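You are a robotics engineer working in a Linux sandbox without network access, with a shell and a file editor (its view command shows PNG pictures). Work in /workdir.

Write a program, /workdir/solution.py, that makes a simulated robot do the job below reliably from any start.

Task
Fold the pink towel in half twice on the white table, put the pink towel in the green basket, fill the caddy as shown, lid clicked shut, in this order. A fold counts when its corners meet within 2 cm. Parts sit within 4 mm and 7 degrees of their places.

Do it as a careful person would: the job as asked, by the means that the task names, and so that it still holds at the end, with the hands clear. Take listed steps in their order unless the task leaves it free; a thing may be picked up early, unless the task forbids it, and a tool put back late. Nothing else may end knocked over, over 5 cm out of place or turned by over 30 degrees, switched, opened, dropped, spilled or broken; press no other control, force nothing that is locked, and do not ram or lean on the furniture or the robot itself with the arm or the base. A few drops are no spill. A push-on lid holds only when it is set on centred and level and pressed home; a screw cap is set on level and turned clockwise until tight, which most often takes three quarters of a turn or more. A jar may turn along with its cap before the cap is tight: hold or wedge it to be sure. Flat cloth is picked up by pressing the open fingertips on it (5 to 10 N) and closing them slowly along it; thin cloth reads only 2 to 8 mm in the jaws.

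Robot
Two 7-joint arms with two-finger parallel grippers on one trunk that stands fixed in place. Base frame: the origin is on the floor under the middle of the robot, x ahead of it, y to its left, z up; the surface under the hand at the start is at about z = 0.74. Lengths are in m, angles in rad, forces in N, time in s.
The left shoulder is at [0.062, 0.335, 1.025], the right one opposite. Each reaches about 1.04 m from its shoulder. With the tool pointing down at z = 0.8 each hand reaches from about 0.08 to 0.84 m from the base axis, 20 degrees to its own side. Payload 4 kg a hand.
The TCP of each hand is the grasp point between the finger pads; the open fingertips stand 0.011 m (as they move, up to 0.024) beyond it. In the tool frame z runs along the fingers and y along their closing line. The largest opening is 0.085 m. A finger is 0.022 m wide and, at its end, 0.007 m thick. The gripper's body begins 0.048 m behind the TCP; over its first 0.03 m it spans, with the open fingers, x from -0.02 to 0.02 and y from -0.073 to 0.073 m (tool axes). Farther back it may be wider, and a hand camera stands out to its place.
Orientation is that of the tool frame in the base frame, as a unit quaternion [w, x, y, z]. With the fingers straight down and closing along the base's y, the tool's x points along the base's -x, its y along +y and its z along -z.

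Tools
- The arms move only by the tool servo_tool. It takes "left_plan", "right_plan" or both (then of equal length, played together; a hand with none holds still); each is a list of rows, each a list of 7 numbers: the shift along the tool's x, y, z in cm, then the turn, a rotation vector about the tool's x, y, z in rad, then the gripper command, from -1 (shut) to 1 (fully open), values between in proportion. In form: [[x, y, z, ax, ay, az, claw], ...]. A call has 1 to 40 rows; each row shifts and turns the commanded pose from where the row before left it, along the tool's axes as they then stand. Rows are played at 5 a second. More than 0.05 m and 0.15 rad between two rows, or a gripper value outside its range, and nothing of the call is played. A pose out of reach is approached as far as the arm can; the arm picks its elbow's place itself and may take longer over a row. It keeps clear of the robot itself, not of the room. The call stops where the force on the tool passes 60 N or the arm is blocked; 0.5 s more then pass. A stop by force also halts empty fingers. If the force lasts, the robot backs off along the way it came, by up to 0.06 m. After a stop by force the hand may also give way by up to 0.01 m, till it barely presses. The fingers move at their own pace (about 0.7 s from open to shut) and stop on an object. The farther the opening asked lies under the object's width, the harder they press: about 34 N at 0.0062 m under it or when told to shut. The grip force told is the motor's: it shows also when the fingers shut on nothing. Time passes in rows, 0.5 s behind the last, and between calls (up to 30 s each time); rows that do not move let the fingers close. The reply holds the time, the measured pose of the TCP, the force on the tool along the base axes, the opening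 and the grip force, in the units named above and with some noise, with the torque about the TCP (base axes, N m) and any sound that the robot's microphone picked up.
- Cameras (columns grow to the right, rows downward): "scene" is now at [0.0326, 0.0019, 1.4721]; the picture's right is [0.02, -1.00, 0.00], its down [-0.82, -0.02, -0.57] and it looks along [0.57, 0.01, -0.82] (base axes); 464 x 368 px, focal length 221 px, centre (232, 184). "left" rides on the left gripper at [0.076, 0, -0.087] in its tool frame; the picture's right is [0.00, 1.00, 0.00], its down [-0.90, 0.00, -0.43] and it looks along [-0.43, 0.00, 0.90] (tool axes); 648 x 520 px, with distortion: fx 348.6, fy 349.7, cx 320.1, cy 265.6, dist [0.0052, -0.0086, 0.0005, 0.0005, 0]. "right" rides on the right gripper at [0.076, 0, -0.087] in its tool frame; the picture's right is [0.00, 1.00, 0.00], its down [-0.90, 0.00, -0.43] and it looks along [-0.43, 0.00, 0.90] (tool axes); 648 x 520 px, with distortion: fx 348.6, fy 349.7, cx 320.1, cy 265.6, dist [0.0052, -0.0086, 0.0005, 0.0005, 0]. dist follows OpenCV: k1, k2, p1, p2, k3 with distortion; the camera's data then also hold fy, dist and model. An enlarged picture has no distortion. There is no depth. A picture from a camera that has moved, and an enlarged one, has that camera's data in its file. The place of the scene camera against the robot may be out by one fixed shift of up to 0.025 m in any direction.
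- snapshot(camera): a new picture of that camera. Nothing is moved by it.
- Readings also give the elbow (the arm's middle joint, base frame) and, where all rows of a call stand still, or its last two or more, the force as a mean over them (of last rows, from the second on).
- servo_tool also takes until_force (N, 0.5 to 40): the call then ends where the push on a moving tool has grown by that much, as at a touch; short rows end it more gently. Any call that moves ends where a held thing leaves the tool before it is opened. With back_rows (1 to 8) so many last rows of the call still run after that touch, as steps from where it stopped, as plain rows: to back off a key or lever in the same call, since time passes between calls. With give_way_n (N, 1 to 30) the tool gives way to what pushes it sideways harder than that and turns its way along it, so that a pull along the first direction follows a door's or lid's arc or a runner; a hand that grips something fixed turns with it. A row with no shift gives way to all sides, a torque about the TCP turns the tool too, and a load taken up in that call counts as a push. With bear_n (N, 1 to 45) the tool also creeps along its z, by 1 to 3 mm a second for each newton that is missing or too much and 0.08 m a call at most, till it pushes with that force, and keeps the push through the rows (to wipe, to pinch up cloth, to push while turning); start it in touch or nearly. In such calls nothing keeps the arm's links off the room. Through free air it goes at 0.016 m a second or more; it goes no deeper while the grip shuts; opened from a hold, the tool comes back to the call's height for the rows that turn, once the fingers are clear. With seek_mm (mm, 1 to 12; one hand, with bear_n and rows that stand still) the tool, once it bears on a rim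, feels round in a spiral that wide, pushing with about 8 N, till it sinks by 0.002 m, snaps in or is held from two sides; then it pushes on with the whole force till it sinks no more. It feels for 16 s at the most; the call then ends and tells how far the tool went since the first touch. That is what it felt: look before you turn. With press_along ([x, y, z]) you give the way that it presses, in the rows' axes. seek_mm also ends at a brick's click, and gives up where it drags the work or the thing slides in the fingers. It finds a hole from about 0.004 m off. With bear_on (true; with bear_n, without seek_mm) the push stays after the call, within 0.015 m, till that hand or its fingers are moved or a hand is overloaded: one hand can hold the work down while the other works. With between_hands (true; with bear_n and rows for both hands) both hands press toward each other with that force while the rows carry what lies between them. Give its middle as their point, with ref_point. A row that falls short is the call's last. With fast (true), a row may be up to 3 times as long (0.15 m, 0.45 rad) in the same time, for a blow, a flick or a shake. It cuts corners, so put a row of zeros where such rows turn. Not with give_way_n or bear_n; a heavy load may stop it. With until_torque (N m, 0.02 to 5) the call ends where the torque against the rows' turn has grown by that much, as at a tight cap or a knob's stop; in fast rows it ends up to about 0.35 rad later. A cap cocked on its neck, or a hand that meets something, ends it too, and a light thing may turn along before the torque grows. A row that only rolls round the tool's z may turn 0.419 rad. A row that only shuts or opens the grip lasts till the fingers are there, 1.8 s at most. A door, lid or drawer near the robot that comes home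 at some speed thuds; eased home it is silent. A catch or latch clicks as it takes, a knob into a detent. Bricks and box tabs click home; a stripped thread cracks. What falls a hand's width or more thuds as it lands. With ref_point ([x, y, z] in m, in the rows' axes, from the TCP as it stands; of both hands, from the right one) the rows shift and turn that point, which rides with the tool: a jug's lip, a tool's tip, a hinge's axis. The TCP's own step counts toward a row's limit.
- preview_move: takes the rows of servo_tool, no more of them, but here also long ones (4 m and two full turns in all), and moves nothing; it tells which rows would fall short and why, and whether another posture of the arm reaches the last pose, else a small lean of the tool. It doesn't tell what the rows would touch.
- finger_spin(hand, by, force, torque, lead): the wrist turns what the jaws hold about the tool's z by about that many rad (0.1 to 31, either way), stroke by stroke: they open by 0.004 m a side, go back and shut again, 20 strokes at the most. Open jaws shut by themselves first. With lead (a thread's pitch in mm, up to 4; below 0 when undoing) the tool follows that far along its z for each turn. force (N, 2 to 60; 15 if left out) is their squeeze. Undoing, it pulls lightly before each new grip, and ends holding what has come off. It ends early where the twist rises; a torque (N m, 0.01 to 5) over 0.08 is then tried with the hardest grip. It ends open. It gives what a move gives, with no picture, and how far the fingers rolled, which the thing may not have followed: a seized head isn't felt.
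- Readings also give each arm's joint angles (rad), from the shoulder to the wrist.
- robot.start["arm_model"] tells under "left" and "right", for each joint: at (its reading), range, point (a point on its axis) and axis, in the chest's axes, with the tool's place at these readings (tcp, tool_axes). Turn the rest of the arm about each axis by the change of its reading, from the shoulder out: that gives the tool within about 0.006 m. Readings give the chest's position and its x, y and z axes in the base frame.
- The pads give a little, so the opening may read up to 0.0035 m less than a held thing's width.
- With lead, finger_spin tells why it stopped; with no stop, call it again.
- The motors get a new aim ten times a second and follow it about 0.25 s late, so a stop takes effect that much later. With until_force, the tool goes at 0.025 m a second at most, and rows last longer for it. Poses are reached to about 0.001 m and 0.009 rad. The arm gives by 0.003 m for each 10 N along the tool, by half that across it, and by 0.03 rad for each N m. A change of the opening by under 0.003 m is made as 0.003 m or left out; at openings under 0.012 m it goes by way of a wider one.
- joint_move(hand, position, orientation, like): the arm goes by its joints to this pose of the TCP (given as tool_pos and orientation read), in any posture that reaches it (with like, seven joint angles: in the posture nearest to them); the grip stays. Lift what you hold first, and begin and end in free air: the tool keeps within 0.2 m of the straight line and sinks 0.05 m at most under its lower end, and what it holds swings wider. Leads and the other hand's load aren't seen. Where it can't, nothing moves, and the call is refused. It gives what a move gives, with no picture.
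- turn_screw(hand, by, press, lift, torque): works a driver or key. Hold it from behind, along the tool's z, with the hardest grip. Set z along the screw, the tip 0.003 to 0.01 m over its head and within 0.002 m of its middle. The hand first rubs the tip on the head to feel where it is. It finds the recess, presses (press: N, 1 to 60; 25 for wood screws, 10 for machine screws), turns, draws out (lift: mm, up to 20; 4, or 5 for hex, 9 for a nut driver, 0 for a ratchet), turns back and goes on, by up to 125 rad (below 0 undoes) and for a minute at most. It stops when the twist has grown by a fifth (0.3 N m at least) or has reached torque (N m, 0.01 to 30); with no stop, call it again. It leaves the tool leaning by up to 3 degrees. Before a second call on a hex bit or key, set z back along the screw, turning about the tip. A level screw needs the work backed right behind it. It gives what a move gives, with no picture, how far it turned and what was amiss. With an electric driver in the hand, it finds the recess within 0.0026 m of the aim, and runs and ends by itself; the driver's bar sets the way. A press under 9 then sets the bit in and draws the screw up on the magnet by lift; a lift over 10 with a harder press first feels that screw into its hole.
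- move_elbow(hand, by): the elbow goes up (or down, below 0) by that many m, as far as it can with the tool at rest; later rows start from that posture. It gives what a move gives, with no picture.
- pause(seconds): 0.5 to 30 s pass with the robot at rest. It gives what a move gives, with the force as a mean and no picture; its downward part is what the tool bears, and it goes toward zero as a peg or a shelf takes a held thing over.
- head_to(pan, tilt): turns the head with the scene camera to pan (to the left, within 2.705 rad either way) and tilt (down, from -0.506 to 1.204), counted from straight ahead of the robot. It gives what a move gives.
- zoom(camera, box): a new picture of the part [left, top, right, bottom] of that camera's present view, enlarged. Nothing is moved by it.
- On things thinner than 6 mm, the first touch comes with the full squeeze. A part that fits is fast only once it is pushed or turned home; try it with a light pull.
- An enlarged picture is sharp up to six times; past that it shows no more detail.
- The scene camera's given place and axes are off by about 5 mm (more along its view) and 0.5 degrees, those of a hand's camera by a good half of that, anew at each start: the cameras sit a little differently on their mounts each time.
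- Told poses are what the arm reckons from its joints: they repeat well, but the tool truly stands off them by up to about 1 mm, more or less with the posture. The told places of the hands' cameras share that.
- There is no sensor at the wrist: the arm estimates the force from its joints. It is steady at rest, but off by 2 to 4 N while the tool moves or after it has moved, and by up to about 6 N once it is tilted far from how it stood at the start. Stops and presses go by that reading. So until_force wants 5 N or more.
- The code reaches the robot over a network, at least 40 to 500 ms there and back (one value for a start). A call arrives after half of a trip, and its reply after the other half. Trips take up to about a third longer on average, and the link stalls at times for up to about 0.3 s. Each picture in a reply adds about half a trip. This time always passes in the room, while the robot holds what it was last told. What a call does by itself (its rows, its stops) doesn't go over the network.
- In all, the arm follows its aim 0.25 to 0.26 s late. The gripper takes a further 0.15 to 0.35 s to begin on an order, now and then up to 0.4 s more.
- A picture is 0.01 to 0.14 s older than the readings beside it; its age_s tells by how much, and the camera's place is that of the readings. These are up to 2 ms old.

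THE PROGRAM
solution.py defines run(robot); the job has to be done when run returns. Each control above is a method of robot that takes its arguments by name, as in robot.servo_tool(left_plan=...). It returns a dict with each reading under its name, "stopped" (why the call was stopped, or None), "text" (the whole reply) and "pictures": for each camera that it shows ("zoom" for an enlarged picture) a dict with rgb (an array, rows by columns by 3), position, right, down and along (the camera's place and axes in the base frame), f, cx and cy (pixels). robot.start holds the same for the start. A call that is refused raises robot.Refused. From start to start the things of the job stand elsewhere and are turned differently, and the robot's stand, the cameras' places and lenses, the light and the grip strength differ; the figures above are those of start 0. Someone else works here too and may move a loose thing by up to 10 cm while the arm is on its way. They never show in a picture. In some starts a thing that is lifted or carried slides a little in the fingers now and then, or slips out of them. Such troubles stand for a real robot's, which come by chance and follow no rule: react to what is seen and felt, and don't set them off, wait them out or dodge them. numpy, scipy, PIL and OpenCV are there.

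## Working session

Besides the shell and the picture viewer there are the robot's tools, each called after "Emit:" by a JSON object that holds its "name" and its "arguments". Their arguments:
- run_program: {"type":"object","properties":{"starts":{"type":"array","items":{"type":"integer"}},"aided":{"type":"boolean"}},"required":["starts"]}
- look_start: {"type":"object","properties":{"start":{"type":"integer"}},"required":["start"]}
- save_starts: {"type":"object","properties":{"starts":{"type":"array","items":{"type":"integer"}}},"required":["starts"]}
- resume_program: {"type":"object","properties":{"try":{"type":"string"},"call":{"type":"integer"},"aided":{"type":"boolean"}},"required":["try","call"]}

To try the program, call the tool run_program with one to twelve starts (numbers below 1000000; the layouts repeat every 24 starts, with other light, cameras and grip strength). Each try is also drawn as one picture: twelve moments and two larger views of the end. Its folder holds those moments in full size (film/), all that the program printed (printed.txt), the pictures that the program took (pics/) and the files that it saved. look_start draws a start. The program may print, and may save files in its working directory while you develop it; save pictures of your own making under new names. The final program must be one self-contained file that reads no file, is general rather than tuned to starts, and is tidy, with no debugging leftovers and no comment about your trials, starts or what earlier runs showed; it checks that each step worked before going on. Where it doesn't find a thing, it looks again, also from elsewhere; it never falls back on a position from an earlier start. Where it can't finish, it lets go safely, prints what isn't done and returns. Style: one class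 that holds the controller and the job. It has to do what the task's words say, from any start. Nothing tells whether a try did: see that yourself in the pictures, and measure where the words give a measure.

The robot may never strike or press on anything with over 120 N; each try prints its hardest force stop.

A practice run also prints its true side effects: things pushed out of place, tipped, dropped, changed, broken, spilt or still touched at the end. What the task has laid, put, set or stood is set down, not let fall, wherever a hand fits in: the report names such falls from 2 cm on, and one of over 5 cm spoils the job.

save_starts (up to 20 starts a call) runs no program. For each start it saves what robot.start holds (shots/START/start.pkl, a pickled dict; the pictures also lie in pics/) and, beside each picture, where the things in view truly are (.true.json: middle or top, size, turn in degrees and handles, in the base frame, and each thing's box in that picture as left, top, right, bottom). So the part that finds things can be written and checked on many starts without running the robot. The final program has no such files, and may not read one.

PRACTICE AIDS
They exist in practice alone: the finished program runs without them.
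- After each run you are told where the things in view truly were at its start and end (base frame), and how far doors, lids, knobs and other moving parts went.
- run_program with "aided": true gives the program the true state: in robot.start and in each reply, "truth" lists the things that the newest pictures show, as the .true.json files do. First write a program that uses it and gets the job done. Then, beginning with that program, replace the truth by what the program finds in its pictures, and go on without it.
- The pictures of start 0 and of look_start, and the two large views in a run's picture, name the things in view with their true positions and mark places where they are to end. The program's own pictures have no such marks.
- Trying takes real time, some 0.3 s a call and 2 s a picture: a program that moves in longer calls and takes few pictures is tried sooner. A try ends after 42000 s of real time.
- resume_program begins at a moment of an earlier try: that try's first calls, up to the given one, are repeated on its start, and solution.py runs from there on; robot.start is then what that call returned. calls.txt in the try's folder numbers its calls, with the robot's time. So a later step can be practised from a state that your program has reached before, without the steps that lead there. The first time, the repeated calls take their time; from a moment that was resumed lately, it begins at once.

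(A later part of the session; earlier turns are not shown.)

```bash
cd /workdir && cat src/e_towel.py
```

```text
    # ------------------------------------------------------------------ the towel

    def in_lane(self, ahead, aside=0.0):
        return np.array([self.lane.front + ahead, self.lane.middle[1] + aside])

    def see_towel(self, z=CLOTH_Z):
        """The towel's outline and corners in a new picture of the scene camera; it looks further afield if need be."""
        for half in (0.26, 0.5):
            self.view = self.overview(self.lane.middle, half)
            outline, corners = towel_in(self.view, self.lane.middle, half + 0.06, z)
            if outline is not None and area(outline) > 0.008 and np.abs(outline.mean(0) - self.lane.middle).max() < half:
                return outline, corners
        raise RuntimeError("the towel is not to be seen")

    def cloth_pose(self, hand, tips, inward, lean=0.15):
        """A waypoint of a hand that holds a corner, from which the cloth runs towards the heading inward."""
        return self.reaching(hand, tips, inward + self.facing[hand], lean * way(inward))

    def edge_poses(self, middle, z, span, inward=0.0, splay=math.pi / 4):
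        """Waypoints of both hands with an edge between them, from which the cloth runs towards the heading inward."""
        return {hand: self.cloth_pose(hand, at(middle + SIDE[hand] * span / 2 * across(way(inward)), z),
                                      inward - SIDE[hand] * max(splay, 0.4 * self.facing[hand])) for hand in HANDS}

    def holds(self, hand):
        return self.opening[hand] == 0 and self.gap(hand) > HELD_GAP

    def carry(self, waypoints, step=0.035):
        """Leads the hands that hold the towel through waypoints, each given by hand, and checks their hold."""
        stop = self.follow({hand: [waypoint[hand] for waypoint in waypoints] for hand in waypoints[0]}, step)
        if not all(self.holds(hand) for hand in waypoints[0]):
            raise RuntimeError("the towel slipped")
        if stop:
            raise RuntimeError(f"the towel could not be carried: {stop}")

    def let_go(self, *hands, width=0.05):
        """Opens the hands slowly, one after the other, and lifts them off the cloth."""
        for hand in hands:
            place = self.pose(hand)[0]
            self.follow({hand: [(place + 2e-4 * (1 + row) * UP, None, max(opening, self.gap(hand)))
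                                for row, opening in enumerate(np.arange(0.012, width + 0.001, 0.005))]}, rest=1)
        self.follow({hand: [(self.pose(hand)[0] + 0.06 * UP, None, None)] for hand in hands}, step=0.025)

    def astride(self, hand, corner, grab, height):
        """A waypoint with the open fingers on both sides of a corner, turned against it no more than the arm needs."""
        spot = corner.tip + grab.bite * corner.inward
        for angle in (0.0, 0.2, -0.2, 0.4, -0.4, 0.6, -0.6, 0.0):
            inward = way(heading(corner.inward) + angle)
            place, axes, _ = self.reaching(hand, at(spot, TABLE_Z), heading(inward) + self.facing[hand],
                                           grab.leans[hand] * inward, grab.width, inward)
            tilt = axes[:2, 2] @ inward
            if self.posture(hand, place, axes)[1] <= 0 and abs(tilt) < 0.6:
                break
        tips = at(spot + 0.03 * max(tilt, 0) * inward, grab.depth + 0.011 * abs(tilt))
        if height:
            return self.reaching(hand, tips + height * UP, *yaw_and_lean(axes), grab.width)
        return tips - fingertip(grab.width) * axes[:, 2], axes, grab.width

    def seen_anew(self, hand, corner, z):
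        """The corner as the hand's own camera shows it."""
        def unlike(other):
            return np.linalg.norm(other.tip - corner.tip) + 0.05 * np.linalg.norm(other.inward - corner.inward)

        found = towel_in(self.picture(hand), corner.tip, 0.17, z)[1]
        if not found or min(map(unlike, found)) > 0.13:
            raise RuntimeError("the towel's corner is gone")
        return min(found, key=unlike)

    def gather(self, hands, grab):
        """Shuts the fingers slowly along the table; two hands draw together by what they gather of their edge."""
        starts, width = {hand: self.pose(hand) for hand in hands}, grab.width
        openings = [*np.arange(width - 0.005, 0.011, -0.005), 0.0, 0.0, 0.0]
        paths = {hand: [] for hand in hands}
        for hand, (place, axes) in starts.items():
            closer = grab.bite / 2 * unit((starts[OTHER[hand]][0] - place) * [1, 1, 0]) if len(hands) == 2 else np.zeros(3)
            for lagging, opening in zip([width, width] + openings, openings):
                back = (fingertip(lagging) - fingertip(width)) * axes[:, 2] + 1e-4 * len(paths[hand]) * axes[:, 0]
                paths[hand].append((place - back + grab.ease * UP + closer * (1 - opening / width), None, opening))
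        for first in range(0, len(openings), 6):
            self.follow({hand: path[first:first + 6] for hand, path in paths.items()}, rest=2 * (first + 6 >= len(openings)))

    def come_over(self, corners, grab):
        """Brings the hands over their corners from their own sides, so that the arms keep clear of each other."""
        for hand, corner in corners.items():
            place, axes, _ = self.astride(hand, corner, grab, 0.09)
            apart = 0.06 * unit(corner.tip - corners[OTHER[hand]].tip) if len(corners) == 2 else np.zeros(2)
            if hand == "right" and self.holds("left"):
                apart[1] -= np.clip(corner.tip[1] - self.lane.right - 0.1, 0, 0.15)
            self.swing(hand, place + at(apart, 0), axes)
            if apart[1] < -0.07:
                self.move(hand, place + at(apart, 0.03), axes)

    def take_corners(self, corners, grab, look=True):
        """Takes a corner of the towel in each of the given hands, with as many layers as the grab is meant for."""
        self.come_over(corners, grab)
        grab = SimpleNamespace(**vars(grab))
        for attempt in range(3):
            for glance in range(3):
                self.follow({hand: [self.astride(hand, corner, grab, 0.09)] for hand, corner in corners.items()})
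                before = corners
                corners = {hand: self.seen_anew(hand, corner, grab.level) if look else corner
                           for hand, corner in before.items()}
                errors = [corners[hand].tip - before[hand].tip for hand in corners]
                if look and attempt == glance == 0:
                    self.scene_errors += [self.scene_shift + error for error in errors if np.linalg.norm(error) < 0.04]
                    self.scene_shift = np.median(self.scene_errors or [self.scene_shift], axis=0)
                if np.linalg.norm(errors, axis=1).max() < 0.03:
                    break
            self.follow({hand: [self.astride(hand, corner, grab, 0.035)] for hand, corner in corners.items()})
            self.follow({hand: [self.astride(hand, corner, grab, 0)] for hand, corner in corners.items()},
                        step=0.005, until_force=grab.force)
            if all(self.tips(hand)[2] < grab.ceiling for hand in corners):
                self.gather(list(corners), grab)
            gaps = [self.gap(hand) for hand in corners]
            least, most = grab.gaps if attempt < 2 else (HELD_GAP, 0.03)
            if least < min(gaps) and max(gaps) < most:
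                self.bite.update({hand: grab.bite for hand in corners})
                return
            self.let_go(*corners, width=grab.width)
            if most < max(gaps) < 0.03:
                grab.ease += 0.003
            else:
                grab.ease, grab.bite, grab.width = grab.ease / 3, grab.bite + 0.004, min(grab.width + 0.008, 0.084)
        raise RuntimeError("the towel's corner could not be gripped")

    def lift_towel(self, hint=None):
        """Hangs the towel from the left hand, by its flattest corner at the front right or near a hinted place."""
        def doubt(corner):
            distance = corner.tip.sum() if hint is None else np.linalg.norm(corner.tip - hint)
            return corner.flaw / 0.0007 + abs(corner.angle - 1.54) / 0.2 + distance / 0.06

        tried = []
        for attempt in range(5):
            self.park(*HANDS)
            outline, corners = self.see_towel()
            corners = [corner for corner in corners if all(math.dist(corner.tip, tip) > 0.03 for tip in tried)]
            try:
                if attempt >= 2 or not corners:
                    corner = SimpleNamespace(tip=outline.mean(0) + [0, GRABS["top"].bite], inward=way(-math.pi / 2))
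                    return self.lift_by(corner, GRABS["top"], outline.mean(0), look=False)
                corner = min(corners, key=doubt)
                tried.append(corner.tip)
                return self.lift_by(corner, GRABS["first"], outline.mean(0))
            except RuntimeError as setback:
                print("Trying again:", setback)
                self.hands_free()
        raise RuntimeError("the towel could not be lifted")

    def lift_by(self, corner, grab, middle, look=True):
        grab = SimpleNamespace(**vars(grab))
        self.facing["left"] = math.pi * (abs(self.roll("left", at(corner.tip, 0.8), tool_axes(heading(corner.inward)))) > 2.55)
        while grab.bite < 0.05 and (corner.tip + grab.bite * corner.inward)[1] < self.lane.right + 0.02:
            grab.bite += 0.005
        self.take_corners({"left": corner}, grab, look)
        self.hang_aside(middle)

    def hang_aside(self, middle):
        """Lifts the towel over its middle, and then out of the right hand's way."""
        tips, inward = self.tips("left"), yaw_and_lean(self.pose("left")[1])[0] - self.facing["left"]
        self.carry([{"left": self.cloth_pose("left", place, angle, 0.0)} for place, angle in (
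            (at(tips[:2] + 0.3 * (middle - tips[:2]), max(tips[2], 0.87)), inward), (at(middle, 1.08), inward),
            (at(self.in_lane(0.08, 0.05), 1.19), -math.pi / 2), (at(self.in_lane(0.08, 0.22), 1.19), -math.pi / 2))],
            0.045)

    def trail(self, length):
        """Drags the towel, which hangs down that far, to the left over the table; gives its outline and its corners."""
        self.park("right")
        self.carry([{"left": self.cloth_pose("left", at(self.in_lane(0.12, aside * length - 0.11), TABLE_Z + up * length),
                                             -math.pi / 2, 0.0)}
                    for aside, up in ((0, 1.09), (0, 1), (0.27, 0.89), (0.89, 0.47))], 0.04)
        return self.see_towel()

    def opposite_corner(self, other_end):
        """Lays out the corner opposite the one by which the towel hangs; while it hangs by none, takes its other end."""
        for _ in range(5):
            outline, corners = self.trail(HANGING_LENGTH)
            corners = sorted((corner for corner in corners if corner.angle < 2.0 and corner.tip[1] < self.lane.middle[1] + 0.1),
                             key=lambda corner: corner.tip[1])
            lengths = [math.dist(at(corner.tip, CLOTH_Z), self.tips("left")) + self.bite["left"] for corner in corners]
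            if lengths and lengths[0] > max([0.36] + [length + 0.03 for length in lengths[1:]]) and not other_end:
                return corners[0]
            end, other_end = outline[np.argmin(outline[:, 1])], False
            if end[1] > self.lane.middle[1] + 0.04:
                length = math.dist(at(end, CLOTH_Z), self.tips("left")) + 0.03
                self.hang_aside(self.in_lane(0.12, 0.1))
                outline = self.trail(length)[0]
                end = outline[np.argmin(outline[:, 1])]
            self.carry([{"left": self.cloth_pose("left", at(self.tips("left")[:2] + [0, 0.03], 0.795), -math.pi / 2, 0.0)}])
            self.let_go("left")
            self.lift_towel(end)
        raise RuntimeError("the towel's opposite corner does not lie free")

    def hang_anew(self):
        """After a setback, hangs the towel from the left hand again; a folded one by its top layer's corner."""
        if self.holds("right") or self.tips("right")[2] < TRAVEL_Z:
            self.follow({"right": [(None, None, max(0.04, self.gap("right")))]}, rest=2)
            self.shift("right", [-0.01, -0.05, 0.06], step=0.025)
        self.park("right")
        corner, self.stack = self.stack, None
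        if self.holds("left"):
            self.hang_aside(self.in_lane(0.12))
        elif corner is not None:
            self.lift_by(corner, GRABS["top"], corner.tip + 0.1 * corner.inward, look=False)
        else:
            self.lift_towel()

    def spread_out(self, opposite):
        """From the towel hanging by one corner, by way of a triangle, to the towel lying open."""
        self.facing["right"] = 0.0
        self.take_corners({"right": opposite}, GRABS["single"])
        span = np.linalg.norm(TOWEL) - sum(self.bite.values()) - 0.004
        stations = [(0.11, 0.88, 0.82), (0.08, 0.99, 0.9), (-0.01, 0.975, 1), (0.01, 0.94, 1)]
        for _ in range(2):
            self.carry([self.edge_poses(self.in_lane(ahead, span / 2 - 0.15) + self.nearer(), z, share * span,
                                        splay=math.pi / 2)
                        for ahead, z, share in stations + [(0.24, 0.8, 1), (0.26, 0.79, 1)]])
            hand, corner = self.upper_corner()
            if corner is not None:
                self.let_go(hand)
                self.facing[hand] = 0.0
                self.take_corners({hand: corner}, GRABS["single"])
                return self.hang_and_lay()
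            edge = max(-0.1, 0.24 - self.lane.front - self.nearer()[0])
            stations = [(0.16, 0.99, 0.95), (edge, 0.99, 1), (edge, 0.925, 1), (0.0, 0.92, 1)]
        raise RuntimeError("the towel did not open into a triangle")

    def nearer(self):
        """By how much the triangle is laid off the lane, so that the right hand reaches its free corners."""
        arm = self.in_lane(0.13, 0.075) - self.shoulder["right"][:2]
        return -max(np.linalg.norm(arm) - 0.79, 0) * unit(arm)

    def upper_corner(self):
        """The hand at the end of the long edge of the triangle's upper flap, and that flap's free corner, if it shows."""
        found = [(0.005, None, None)]
        for corner, hand in itertools.product(self.see_towel()[1], HANDS):
            edge = self.tips(hand)[:2] - corner.tip
            lengths = [np.linalg.norm(self.tips(end)[:2] - corner.tip) + self.bite[end] for end in (hand, OTHER[hand])]
            if np.abs(lengths - TOWEL + 0.015).sum() < 0.07:
                found.append((crease(self.view, corner.tip + 0.35 * edge, corner.tip + 0.65 * edge), hand, corner))
        return max(found, key=lambda candidate: candidate[0])[1:]

    def span(self):
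        """How far apart the hands are when a short edge is straight between them."""
        return TOWEL[1] - 0.72 * sum(self.bite.values()) - 0.011

    def hang_and_lay(self):
        """Lifts the towel by the short edge between the hands and lays it down till it lies flat and free.

        Drawn away from the robot it shows its other edge; drawn back, the edge between the hands lies flat too.
        """
        def through(*stations):
            return [self.edge_poses(self.in_lane(ahead), z, self.span()) for ahead, z in stations]

        left, right = (self.tips(hand)[:2] for hand in HANDS)
        middle, inward = (left + right) / 2, heading(left - right) - math.pi / 2
        start = min(np.linalg.norm(left - right), self.span())
        self.carry([self.edge_poses(middle + 0.02 * way(inward), 0.83, start, inward),
                    self.edge_poses((middle + self.in_lane(0.15)) / 2, 0.96, start, inward / 2)]
                   + through((0.12, 1.11), (-0.03, 1.11), (-0.02, 1.07), (0.285, 0.835)))
        left, right = self.near_corners()
        if left is None or (left.tip[0] + right.tip[0]) / 2 > self.in_lane(0.095)[0]:
            raise RuntimeError("the towel does not come to lie flat")
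        self.carry(through((0.2, 0.97), (0.22, 1.1), (0.35, 1.1)))
        self.call("pause", seconds=1.0)
        self.carry(through((0.345, 1.07), (0.22, 0.985), (0.05, 0.83), (0.0, 0.768)), 0.03)
        self.let_go("right", "left")

    def near_corners(self):
        """The left and the right corner of the open towel's near edge, if that lies flat."""
        corners = self.see_towel()[1]
        left, right = (min((corner for corner in corners if abs(corner.angle - math.pi / 2) < 0.35
                            and corner.inward @ way(-SIDE[hand] * math.pi / 4) > 0.8),
                           key=lambda corner: corner.tip[0], default=None) for hand in HANDS)
        if left is None or right is None or abs(math.dist(left.tip, right.tip) - TOWEL[1]) > 0.025:
            return None, None
        return left, right

    def rectangle(self, middle, shape):
        """The corners of the towel, which has to lie as a rectangle of that shape; counter-clockwise from the near left.

        It takes two pictures with the hand turned differently, so that the way its camera sits cancels out.
        """
        self.park("right")
        found, turns = [], []
        for yaw in (0.4, -math.pi / 2):
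            picture = self.look("left", at(middle + [0.2 * shape.size[0], 0], shape.level), 0.16 + 0.7 * max(shape.size), yaw)
            fit, even = rectangle_in(picture, middle, shape)
            if not even:
                raise RuntimeError("the towel does not lie as an even rectangle")
            middle = fit[:2]
            found.append(fit)
            turns.append(np.exp(1j * yaw_and_lean(self.pose("left")[1])[0]))
        places = np.array(found)[:, :2] @ [1, 1j]
        middle = (places[0] * turns[1] - places[1] * turns[0]) / (turns[1] - turns[0])
        return placed(standing([middle.real, middle.imag], 0, np.mean(found, 0)[2]),
                      np.array([[-1, 1, 0], [-1, -1, 0], [1, -1, 0], [1, 1, 0]]) * at(shape.size / 2, 0))[:, :2]

    def fold(self, plan, corners):
        """Pinches the towel across its middle, lifts it so that both halves hang, and lays these down on each other.

        They are drawn towards the robot as they come down. The fingers point along the table while the ends land, as
        far as the arms allow, so that the lower layers don't fall behind round a bend. Each hand leans towards its
        shoulder, so that its wrist bends in the plane of its arm.
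        """
        grab = SimpleNamespace(**vars(plan.grab))
        end = self.crease_place(plan)
        grab.leans = {hand: np.clip(0.05 + SIDE[hand] * heading(end + [plan.hanging, SIDE[hand] * plan.aside]
                                                                - self.shoulder[hand][:2]), -plan.splay, 0)
                      for hand in HANDS}
        path = [self.crease_poses(plan, grab, at(end + [back * plan.hanging, 0], 0.755 + up * plan.hanging),
                                  0.0, lean) for (back, up), lean in zip(LAYING, plan.leans)]
        bend = np.mean([math.atan2(-waypoint["left"][1][2, 2], waypoint["left"][1][0, 2]) for waypoint in path[1:3]])
        ahead = heading(corners[2:].mean(0) - corners[:2].mean(0)) + plan.skew
        middle = corners.mean(0) + (plan.lead + LAG_PER_LEAN * bend) * way(ahead)
        self.facing, self.stack = {hand: 0.0 for hand in HANDS}, None
        outward = {hand: SIDE[hand] * across(way(ahead)) for hand in HANDS}
        self.take_corners({hand: SimpleNamespace(tip=middle + plan.aside * outward[hand], inward=outward[hand])
                           for hand in HANDS}, grab, look=False)
        self.carry([self.crease_poses(plan, grab, at(middle, z), ahead, 0.0) for z in (0.8, 0.78 + plan.hanging)]
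                   + path[:1], 0.02)
        self.call("pause", seconds=1.0)
        self.carry(path[1:], 0.02)
        starts = {hand: self.pose(hand) for hand in HANDS}
        self.follow({hand: [(place + (0.006 + 1e-4 * row) * UP, None, self.gap(hand) + 0.022) for row in range(3)]
                     + [(place - 0.05 * axes[:, 2], None, None)] for hand, (place, axes) in starts.items()}, step=0.01)

    def crease_place(self, plan):
        """Where a fold's crease comes to lie: far enough from the shoulders, as long as the towel stays in the lane."""
        return self.in_lane(np.clip(0.52 - self.lane.front, plan.end, LANE_DEPTH - LAYING[0][0] * plan.hanging))

    def crease_poses(self, plan, grab, middle, ahead, lean):
        """Waypoints of the hands that hold a crease; their fingers point ahead by lean, or as far as the arms allow."""
        yaws = {hand: ahead + SIDE[hand] * math.pi / 2 for hand in HANDS}
        tips = {hand: middle + at(plan.aside * way(yaws[hand]), 0) for hand in HANDS}
        poses = {hand: self.reaching(hand, tips[hand], yaw, grab.leans[hand] * way(yaw), along=way(yaw))
                 for hand, yaw in yaws.items()}
        for lean in np.arange(0.05, lean + 0.01, 0.05):
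            axes = {hand: tool_axes(yaws[hand], lean * way(ahead)) @ turn([0, grab.leans[hand], 0]) for hand in HANDS}
            leant = {hand: (tips[hand] - fingertip(0) * axes[hand][:, 2], axes[hand], 0.0) for hand in HANDS}
            if min(np.linalg.norm(self.wrist(hand, *leant[hand][:2])) for hand in HANDS) < EASY_SPAN:
                break
            if max(self.posture(hand, *leant[hand][:2])[1] for hand in HANDS) <= 0:
                poses = leant
        return poses

    def turn_round(self, middle):
        """Turns the halved towel on the table by a quarter turn, under the open fingertips."""
        self.park("right")
        start = self.reaching("left", at(middle, 0.8), 0.0, opening=FULL_OPENING)
        self.swing("left", *start)
        self.move("left", *start)
        self.move("left", *self.reaching("left", at(middle, 0.747), 0.0, opening=FULL_OPENING), step=0.005, until_force=7)
        self.follow({"left": [self.reaching("left", self.tips("left"), -yaw, opening=FULL_OPENING)
                              for yaw in np.linspace(0, math.pi / 2, 17)[1:]]}, rest=1)
        self.shift("left", 0.05 * UP, step=0.015)

    def corner_view(self, corner):
        """A picture from straight above a corner of the folded towel."""
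        place, axes, _ = self.reaching("left", at(corner.tip + [0, 0.075], 0.86), -math.pi / 2, opening=FULL_OPENING)
        self.swing("left", place, axes, FULL_OPENING)
        self.move("left", place, axes)
        return self.picture("left")

    def open_corner(self, corner):
        """Finds the folded towel's open corner near a place."""
        for _ in range(2):
            picture, before = self.corner_view(corner), corner.tip
            for reach in (0.045, 0.015):
                ahead, over = way(heading(corner.inward) + math.pi / 4), way(heading(corner.inward) + 3 * math.pi / 4)
                left = border(picture, corner.tip + 0.01 * ahead, corner.tip + 0.1 * ahead, reach, 0.753)
                near = border(picture, corner.tip - 0.13 * over, corner.tip - 0.01 * over, reach, 0.753)
                if left is None or near is None:
                    raise RuntimeError("the folded towel's edges are not to be seen")
                ways = unit(left[1] - left[0]), unit(near[0] - near[1])
                along = np.linalg.solve(np.column_stack([ways[0], -ways[1]]), near[0] - left[0])[0]
                corner = SimpleNamespace(tip=left[0] + along * ways[0], inward=unit(ways[0] + ways[1]))
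            if math.dist(corner.tip, before) < 0.02:
                break
        return corner

    def glance(self, hand, corner, side):
        """An enlarged picture of the open corner, taken aslant from the heading side and clear of the parts."""
        target, lean = at(corner.tip + 0.008 * corner.inward, STACK_Z), -0.35 * way(side)
        parts = np.vstack([placed(pose, skin(THINGS[key])) for key, pose in self.loose.items()])
        for distance in np.arange(0.2, 0.35, 0.02):
            camera = target + distance * at(math.cos(0.7) * way(side), math.sin(0.7))
            tips = camera - tool_axes(side, lean) @ (CAMERA_PLACE - fingertip(FULL_OPENING) * UP)
            waypoint = self.reaching(hand, tips, side, lean, FULL_OPENING)
            if room(*waypoint, parts) > 0.015:
                break
        if math.dist(self.tips(hand), tips) > 0.2:
            self.swing(hand, *waypoint)
        self.move(hand, *waypoint)
        return self.enlarged(hand, self.picture(hand), target, 0.055)

    def check_corners(self, near, limit):
        """Checks that the four corners meet near a place, by how widely their tips show from several sides."""
        self.stack = near
        corner = self.stack = self.open_corner(near)
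        hand, widths = "left" if corner.tip[1] > 0.09 else "right", []
        self.park(OTHER[hand])
        for side in heading(-corner.inward) + np.array(GLANCES):
            tips = layer_tips(self.glance(hand, corner, side), corner)
            if len(tips) > 1:
                widths.append(np.ptp(tips @ across(way(side))))
        self.park("right")
        self.spread = max(widths, default=math.inf)
        print(f"The towel's corners lie {1000 * self.spread:.0f} mm apart.")
        if self.spread > limit:
            raise RuntimeError("its corners do not meet")
        return corner

    def fold_and_stow(self):
        """Folds the towel twice and lays it into the basket; after any setback it is hung up and spread out again."""
        self.lift_towel()
        self.move_caddy()
        for attempt in range(10):
            try:
                same_grip = attempt > 0 and self.holds("left")
                if attempt:
                    self.hang_anew()
                self.spread_out(self.opposite_corner(other_end=same_grip))
                return self.fold_twice(CORNER_PLAY)
            except (RuntimeError, self.robot.Refused) as setback:
                print("Starting again with the towel:", setback)
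        raise RuntimeError("the towel is not folded")

    def fold_twice(self, limit):
        self.fold(FIRST_FOLD, self.rectangle(self.in_lane(0.16), OPEN))
        middle = self.crease_place(FIRST_FOLD) + [0.072, 0]
        self.turn_round(middle)
        corners = self.rectangle(middle, HALVED)
        self.stack = corner_at(corners, 2)
        self.fold(SECOND_FOLD, corners)
        corners = self.rectangle(self.crease_place(SECOND_FOLD) + [0.05, 0], QUARTERED)
        corner = self.check_corners(corner_at(corners, 2), limit)
        self.find_basket(self.basket[0])
        self.check_corners(self.put_in_basket(corner), limit)

    def put_in_basket(self, corner):
        """Carries the folded towel by its four corners and lays it into the basket; gives where these then lie."""
        middle, _, yaw = self.basket
        self.facing["left"], self.stack = math.pi, None
        self.take_corners({"left": corner}, GRABS["stack"], look=False)
        tips, inward = self.tips("left"), yaw + 0.75 * math.pi
        end = placed(standing(middle, 0, yaw), [0.062, -0.07, 0])[:2] + self.bite["left"] * way(inward)
        self.carry([{"left": self.reaching("left", at(place, z), angle + math.pi)} for place, z, angle in (
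            (tips[:2], 0.8, heading(corner.inward)), (tips[:2] + 0.04 * corner.inward, 0.95, inward),
            (end + 0.11 * way(inward), 0.95, inward), (end + 0.11 * way(inward), 0.9, inward),
            (end + 0.02 * way(inward), 0.8, inward), (end, tips[2] + 0.006, inward))], 0.025)
        self.let_go("left", width=GRABS["stack"].width)
        return SimpleNamespace(tip=end - self.bite["left"] * way(inward), inward=way(inward))
```

```bash
cd /workdir && cat src/b4_cloth.py && cat src/g_whole.py && cat dev/h14.py dev/tw.py
```

```text
def patches(picture, colour, middle, half, z, cell=0.001):
    """The outlines of a colour's patches on a level, largest first, each with whether its points are true edges."""
    grid = lattice(middle, half, cell)
    mask = cv2.GaussianBlur(laid_out(picture, tint(picture, colour), grid, z), (0, 0), 0.001 / cell) > 0.5
    seen = cv2.erode(np.uint8(laid_out(picture, picture["open"], grid, z) > 0.99), np.ones((5, 5)), borderValue=0)
    disc = cv2.getStructuringElement(cv2.MORPH_ELLIPSE, (int(0.004 / cell) | 1,) * 2)
    mask = cv2.morphologyEx(cv2.morphologyEx(np.uint8(mask), cv2.MORPH_CLOSE, disc), cv2.MORPH_OPEN, disc)
    rings = sorted(cv2.findContours(mask, cv2.RETR_EXTERNAL, cv2.CHAIN_APPROX_NONE)[0], key=cv2.contourArea, reverse=True)
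    return [(grid[ring[:, 0, 1], ring[:, 0, 0]], seen[ring[:, 0, 1], ring[:, 0, 0]] > 0)
            for ring in rings if cv2.contourArea(ring) * cell ** 2 > 0.001]


def area(outline):
    return cv2.contourArea(np.float32(outline))


def bounding_box(outline):
    """The middle of the smallest rectangle round an outline, its size along about x and about y, and its yaw."""
    corners = cv2.boxPoints(cv2.minAreaRect(np.float32(outline * 1000))) / 1000
    yaw = wrap(heading(corners[1] - corners[0]), math.pi / 2)
    return corners.mean(0).astype(float), np.ptp(corners @ turn([0, 0, yaw])[:2, :2], axis=0), yaw


def corners_of(outline, seen, arm=0.036):
    """An outline's outer corners: the tip, the way inward, the angle, and how far its sides are from straight."""
    run = np.concatenate([[0], np.cumsum(np.linalg.norm(np.diff(outline[::3], axis=0), axis=1))])
    along = np.arange(0, run[-1], 0.002)
    points = np.column_stack([np.interp(along, run, values) for values in outline[::3].T])
    seen = np.interp(along, run, seen[::3]) > 0.99
    count = int(arm / 0.002)
    before, after = np.roll(points, count, 0) - points, np.roll(points, -count, 0) - points
    sense = np.sign(cv2.contourArea(np.float32(points), True))
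    angles = np.arctan2(sense * (after[:, 0] * before[:, 1] - after[:, 1] * before[:, 0]),
                        np.sum(before * after, 1)) % (2 * math.pi)
    found = []
    for i in np.flatnonzero((angles <= ndimage.minimum_filter1d(angles, count | 1, mode="wrap")) & (angles < 2.4)):
        if not seen[(i + np.arange(-count * 2 // 3, count * 2 // 3)) % len(points)].all():
            continue
        sides = [points[(i + k * np.arange(3, count + 1)) % len(points)] for k in (-1, 1)]
        middles = [side.mean(0) for side in sides]
        ways = [np.linalg.svd(side - middle)[2][0] for side, middle in zip(sides, middles)]
        ways = [line * np.sign(line @ (middle - points[i])) for line, middle in zip(ways, middles)]
        tip = middles[0] + ways[0] * np.linalg.lstsq(np.column_stack([ways[0], -ways[1]]), middles[1] - middles[0],
                                                     rcond=None)[0][0]
        blunt = np.linalg.norm(tip - points[i])
        found.append(SimpleNamespace(
            tip=points[i] + unit(tip - points[i]) * min(blunt, 0.004), inward=unit(ways[0] + ways[1]),
            angle=math.acos(np.clip(ways[0] @ ways[1], -1, 1)),
            flaw=max(np.std((side - middle) @ across(line)) for side, middle, line in zip(sides, middles, ways))
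            + 0.2 * max(blunt - 0.004, 0)))
    return found


def towel_in(picture, middle, half, z=CLOTH_Z):
    """The towel's outline near a place and its corners."""
    found = patches(picture, "pink", middle, half, z)
    found = [patch for patch in found if area(patch[0]) > 0.2 * area(found[0][0])]
    return (found[0][0] if found else None), [corner for patch in found for corner in corners_of(*patch)]


def crease(picture, start, end):
    """How plainly a line shows on the cloth between two places, as the edge of an upper layer does."""
    side = across(unit(end - start))
    strip = np.linspace(start, end, 30)[:, None] + np.arange(-0.02, 0.02, 0.001)[:, None] * side
    light = laid_out(picture, np.log(picture["smooth"].mean(2) + 20), strip, CLOTH_Z + 0.005)
    cloth = ndimage.minimum_filter1d(laid_out(picture, tint(picture, "pink"), strip, CLOTH_Z + 0.005), 7) > 0.5
    return np.median(np.max(cloth * ndimage.gaussian_filter(light, (1, 1.2), order=(0, 2)), 1))


def border(picture, start, end, reach, z):
    """The towel's straight edge near the line from start to end, with the cloth on its right: two points, or None."""
    along = unit(end - start)
    points = []
    for outline, seen in patches(picture, "pink", (start + end) / 2, math.dist(start, end) / 2 + reach + 0.02, z):
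        tangents = (np.roll(outline, 4, 0) - np.roll(outline, -4, 0)) * np.sign(cv2.contourArea(np.float32(outline), True))
        share, aside = (outline - start) @ along / math.dist(start, end), (outline - start) @ across(along)
        keep = seen & (np.abs(share - 0.5) < 0.5) & (np.abs(aside) < reach)
        points += list(np.column_stack([share, aside])[keep & (tangents @ along > 0.85 * np.linalg.norm(tangents, axis=1))])
    if len(points) < 20:
        return None
    share, aside = np.transpose(points)
    fit = optimize.least_squares(lambda ends: np.append(np.interp(share, [0, 1], ends) - aside, 0.05 * np.diff(ends)),
                                 [np.median(aside)] * 2, loss="cauchy", f_scale=0.002)
    return np.array([start, end]) + np.outer(fit.x, across(along))


def rectangle_in(picture, near, shape):
    """The middle and yaw of the rectangle of that shape which fits the towel, and whether the towel fills it evenly."""
    def local(values, points):
        return (points - values[:2]) @ turn([0, 0, values[2]])[:2, :2]

    def outside(values, points):
        return (np.abs(local(values, points)) - shape.size / 2).max(-1)

    found = patches(picture, "pink", near, 0.3, shape.level)
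    if not found:
        raise RuntimeError("the towel is not to be seen")
    middle, _, yaw = bounding_box(found[0][0])
    values, points = np.append(middle, yaw), found[0][0][found[0][1]]
    weights = np.where(local(values, points)[:, 0] > 0.1 * shape.size[0], 1, shape.near_weight)
    for scale in (0.01, 0.002):
        values = optimize.least_squares(
            lambda values: np.sqrt(weights * np.log1p((outside(values, points) / scale) ** 2)), values).x
    grid = lattice(middle, shape.size.max(), 0.002)
    seen, inside = laid_out(picture, picture["open"], grid, shape.level) > 0.99, outside(values, grid) < 0
    cloth = laid_out(picture, tint(picture, "pink"), grid, shape.level) > 0.5
    spread = local(values, found[0][0])
    overhang = np.array([-spread.min(0), spread.max(0)]) - shape.size / 2
    blunt = max(np.linalg.norm(spread - shape.size / 2 * [1, side], axis=1).min() for side in (-1, 1))
    return values, (np.sum(seen & (cloth ^ inside)) < shape.slack * np.sum(seen & inside)
                    and shape.play[0] < overhang.min() and overhang.max() < shape.play[1] and blunt < 0.022)


def corner_at(corners, number):
    return SimpleNamespace(tip=corners[number], inward=unit(sum(unit(corners[number - k] - corners[number]) for k in (1, 3))))


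def layer_tips(picture, corner):
    """The tips of the folded towel's layers round its open corner: the places from which two edges run inward."""
    def edge(angle):
        """How plainly a sharp edge runs that way from each point of the grid."""
        along, normal, spots = way(angle), across(way(angle)), lattice((0, 0), 9, 1)
        stroke = np.exp(-0.5 * ((spots @ along / 3) ** 2 + (spots @ normal / 0.5) ** 2))
        over, onward = (cv2.filter2D(slopes @ side, -1, stroke / stroke.sum()) for side in (normal, along))
        beside = np.mean([ndimage.shift(over, (*(k * normal), 0), order=1) for k in (-3, 3)], 0)
        sharp = np.linalg.norm([over, over - beside], axis=3).min(0) - 2 * np.linalg.norm(onward, axis=2)
        return np.min([ndimage.shift(sharp, -k * along, order=1) for k in (4, 9, 14)], 0)

    grid = corner.tip - lattice((0, 0), 0.04, 0.0004) @ np.array([corner.inward, across(corner.inward)])
    light = np.log(laid_out(picture, picture["smooth"], grid, STACK_Z) + 15)
    slopes = np.stack([ndimage.gaussian_filter(light, (0.9, 0.9, 0), order=order) for order in ((1, 0, 0), (0, 1, 0))], -1)
    angles = np.radians(np.arange(105, 166, 7.5))
    left, right = ({angle: edge(side * angle) for angle in angles} for side in (1, -1))
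    score = np.max([np.minimum(left[a], right[b]) for a in angles for b in angles if 4.1 < a + b < 5.3], 0)
    score *= np.max([laid_out(picture, tint(picture, "pink"), grid + depth * corner.inward, STACK_Z)
                     for depth in (0.002, 0.004, 0.006)], 0) > 0.5
    return grid[(score >= ndimage.maximum_filter(score, (9, 5))) & (score > 0.018)]


    # ------------------------------------------------------------------ the whole job

    def hands_free(self):
        """Lowers whatever a hand still holds till it rests, lets go and takes the hands up."""
        for hand in HANDS:
            if self.holds(hand):
                self.shift(hand, (CLOTH_Z + 0.02 - self.tips(hand)[2]) * UP, step=0.005, until_force=8)
            if self.opening[hand] == 0:
                self.move(hand, opening=min(self.gap(hand) + 0.03, FULL_OPENING), rest=1)
        self.rise(*HANDS)

    def do_towel(self, todo):
        slid = self.clear_lane()
        try:
            self.fold_and_stow()
            del todo[:2]
        finally:
            self.hands_free()
            if slid > 0.03:
                self.slide_basket(-slid)

    def work(self):
        todo = ["fold the towel", "put the towel in the basket"] + [f"set in the {part.name}" for part in PARTS.values()]
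        try:
            self.survey()
            self.do_towel(todo)
            self.park("left")
            self.measure_caddy()
            self.find_parts(PARTS, self.tray[0][:2], (0.2, 0.26))
            for key in PARTS:
                self.fill(key)
                del todo[0]
            todo.append("stand the comb and the toothbrush straight")
            self.straighten()
        except (RuntimeError, self.robot.Refused) as failure:
            print(f"Stopped, because {failure}. Not done: {', '.join(todo)}.")
        self.hands_free()
GLANCES=(0.35,0.0,-0.35,-0.7)
def run(robot):
    s=Dev(robot); s.log('layout',s.layout); s.cycle=0; s.spread=0
    rect,check,glance=s.rectangle,s.check_corners,s.glance
    def rect2(middle,shape):
        r=None
        try: r=rect(middle,shape)
        finally:
            if shape is OPEN:
                name_flat(s); s.log('## parity',s.ids[0]); s.cycle+=1
                SECOND_FOLD.aside=0.07 if (s.cycle+ORDER.index(s.layout if s.layout in ORDER else 2))%2 else 0.06; s.log('## aside',SECOND_FOLD.aside)
            elif shape is HALVED: report(s,'fold1')
            else: pairs(s,'fold2',False)
        rect_err(s,r,'rect'); return r
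    def glance2(hand,corner,side):
        p=glance(hand,corner,side); u=across(way(side))
        pickle.dump((corner.tip,corner.inward,side,s.ids),open('my/%03d_corner.pk'%s.calls,'wb'))
        s.log('## glance %.2f true width %.1f'%(side,1000*np.ptp(K(s)[:,:2]@u)),hand,s.tips(hand)); return p
    def check2(c,limit):
        basket=c.tip[1]>s.lane.left
        try: return check(c,0.0 if basket else 0.026)
        finally:
            if basket: pairs(s,'basket',False)
            s.log('## measured %.1f true %.1f'%(1000*s.spread,1000*spread(K(s))))
    def timed(f,limit):
        def g(*a,**k):
            if time.time()-s.t0>limit: raise SystemError('enough')
            return f(*a,**k)
        return g
    s.rectangle=rect2; s.check_corners=check2; s.glance=glance2
    s.spread_out=timed(s.spread_out,4700); s.hang_anew=timed(s.hang_anew,6000); s.lift_towel=timed(s.lift_towel,6100)
    guarded(s,s.work)
ORDER=[2,5,23,4,19,3,12,16]
def K(s): return np.array(s.known['pink towel']['own_corners'])
def name_corners(s):
    c=K(s); o=np.argsort(-c[:,1]); l=sorted(o[:2],key=lambda i:c[i,2]); pair={0:1,1:0,2:3,3:2}
    s.ids=[l[0],l[1],pair[l[1]],pair[l[0]]]
def spread(c): return max(math.dist(a[:2],b[:2]) for a in c for b in c)
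def report(s,tag):
    c=K(s)[s.ids]
    if tag=='fold1': s.log('##',tag,'D-A',((c[1]-c[0])*1000).round(),'C-B',((c[2]-c[3])*1000).round(),'AB %.0f'%(1000*math.dist(c[0],c[3])))
    else: s.log('##',tag,'A',c[0],'D C B',*[((x-c[0])*1000).round() for x in c[1:]],'spread %.0f'%(1000*spread(c)))
    return c
RUN=int(os.getcwd().split('/')[-1].split('_')[0]) if os.getcwd().split('/')[-1][:3].isdigit() else 0
def state9(s):
    s.lane=SimpleNamespace(left=.2035,right=-.205,front=.395,middle=np.array([.545,.0335])); s.basket=(np.array([.505,.336]),np.array([.218,.247]),.07); s.scene_shift=np.array([.003,.006])
def framed(s,tag,inward):
    c=K(s)[s.ids]; R=turn([0,0,-inward])[:2,:2]
    s.log('##',tag,'A',c[0],'(in,left) D C B',*[(np.append(R@(x-c[0])[:2],x[2]-c[0][2])*1000).round() for x in c[1:]],'spread %.0f'%(1000*spread(c)))
def state0(s):
    s.lane=SimpleNamespace(left=.1814,right=-.1678,front=.3682,middle=np.array([.5182,-.0052])); s.basket=(np.array([.4766,.3131]),np.array([.2167,.2461]),-.083); s.scene_shift=np.array([-0.021,0.002])
    s.bite={h:0.016 for h in HANDS}
def peek(s,target,yaw,elev,dist,lean=0.0):
    """camera on the side yaw of the target"""
    axes=tool_axes(yaw,-lean*way(yaw)); cam=target+dist*at(math.cos(elev)*way(yaw),math.sin(elev))
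    tips=cam-axes@(CAMERA_PLACE-[0,0,fingertip(FULL_OPENING)])
    w=s.reaching('left',tips,yaw,-lean*way(yaw),FULL_OPENING)
    if s.tips('left')[2]<0.95 and abs(wrap(yaw_and_lean(s.pose('left')[1])[0]-yaw))<1.2: s.move('left',*w)
    else: s.swing('left',*w); s.move('left',*w)
    place,axes=s.pose('left'); d=(target-place)@axes-CAMERA_PLACE; z=d@[-0.43,0,0.9]
    u,v=320+349*d[1]/z,265+349*(d@[-0.9,0,-0.43])/z; u,v=np.clip(u,120,528),np.clip(v,96,424)
    s.call('zoom',camera='left',box=[float(u-120),float(v-96),float(u+120),float(v+96)])
def rect_err(s,r,tag):
    c=K(s); s.log('##',tag,'seen-true',*[((min(r,key=lambda p:math.dist(p,x[:2]))-x[:2])*1000).round() for x in c[s.ids]],'sides',(np.linalg.norm(r-np.roll(r,1,0),axis=1)*1000).round())
def name_flat(s):
    c=K(s); o=np.argsort(c[:,0]); l=max(o[:2],key=lambda i:c[i,1]); s.ids=[l,3-l,3-(l^1),l^1]   # A near left (inner), D far left (outer), C far right (outer), B near right
    s.log('## flat',*c[s.ids])
def state21(s):
    s.lane=SimpleNamespace(left=.1797,right=-.23,front=.4163,middle=np.array([.5663,-.0203])); s.basket=(np.array([.525,.3171]),np.array([.2175,.2466]),.1419); s.scene_shift=np.array([-0.0141,0.0079])
    s.bite={h:0.016 for h in HANDS}
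def stacked(s,tag,yaw):
    """offsets in the stack's frame (x toward the open edge, y toward the second crease)"""
    c=K(s)[s.ids]; R=turn([0,0,-yaw])[:2,:2]; v=[np.append(R@(x-c[0])[:2],x[2]-c[0][2])*1000 for x in c]
    s.log('##',tag,'yaw %.0f'%math.degrees(yaw),'A',c[0],'D C B',*[x.round() for x in v[1:]],'C-B',(v[2]-v[3])[:2].round(),'spread %.0f'%(1000*spread(c)))
def watch_folds(s,peeks=True):
    rect,fold,check=s.rectangle,s.fold,s.check_corners
    def rect2(middle,shape):
        r=None
        try: r=rect(middle,shape)
        finally:
            if shape is OPEN: name_flat(s)
            elif shape is HALVED: report(s,'fold1')
            else: stacked(s,'fold2',0.33 if r is None else heading(r[2]-r[1]))
        rect_err(s,r,'rect'); return r
    def check2(c,limit):
        try: c=check(c,limit)
        finally:
            if c.tip[1]>s.lane.left: stacked(s,'basket',heading(c.inward)-0.75*math.pi)
        if peeks:
            out=heading(-c.inward); t=at(c.tip+0.008*c.inward,0.755)
            peek(s,t,-math.pi/2,1.55,0.2)
            for yaw,elev,dist in ((out,0.85,0.2),): peek(s,t,yaw,elev,dist,0.25)
        return c
    s.rectangle=rect2; s.check_corners=check2
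def pairs(s,tag,snap=True):
    if snap: s.snap()
    c=K(s)[s.ids]; A,D,C,B=c; d=lambda p,q:'%s=%.0f'%(fmt(((p-q)*1000).round()),1000*math.dist(p[:2],q[:2]))
    s.log('##',tag,'gap',s.gap('left'),'A',((A-s.tips('left'))*1000).round(),'A-D',d(A,D),'B-C',d(B,C),'B-A',d(B,A),'C-D',d(C,D),'spread %.0f'%(1000*spread(c)))
def reach(s,tag):
    s.snap(); c=K(s)[s.ids]; p=s.tips('left')-0.025*s.pose('left')[1][:,2]; r=np.linalg.norm(c-p,axis=1)*1000
    s.log('##',tag,'gap',s.gap('left'),'ADCB',*[(x*1000).round() for x in c-s.tips('left')],'A-D %.0f B-C %.0f C-D %.0f'%(r[0]-r[1],r[3]-r[2],r[2]-r[1]))
def top_view(s,yaw=-math.pi/2):
    s.look('left',at(K(s)[:,:2].mean(0)*0.5+0.5*np.array(s.known['pink towel']['centre'][:2]),0.755),0.26,yaw)
```

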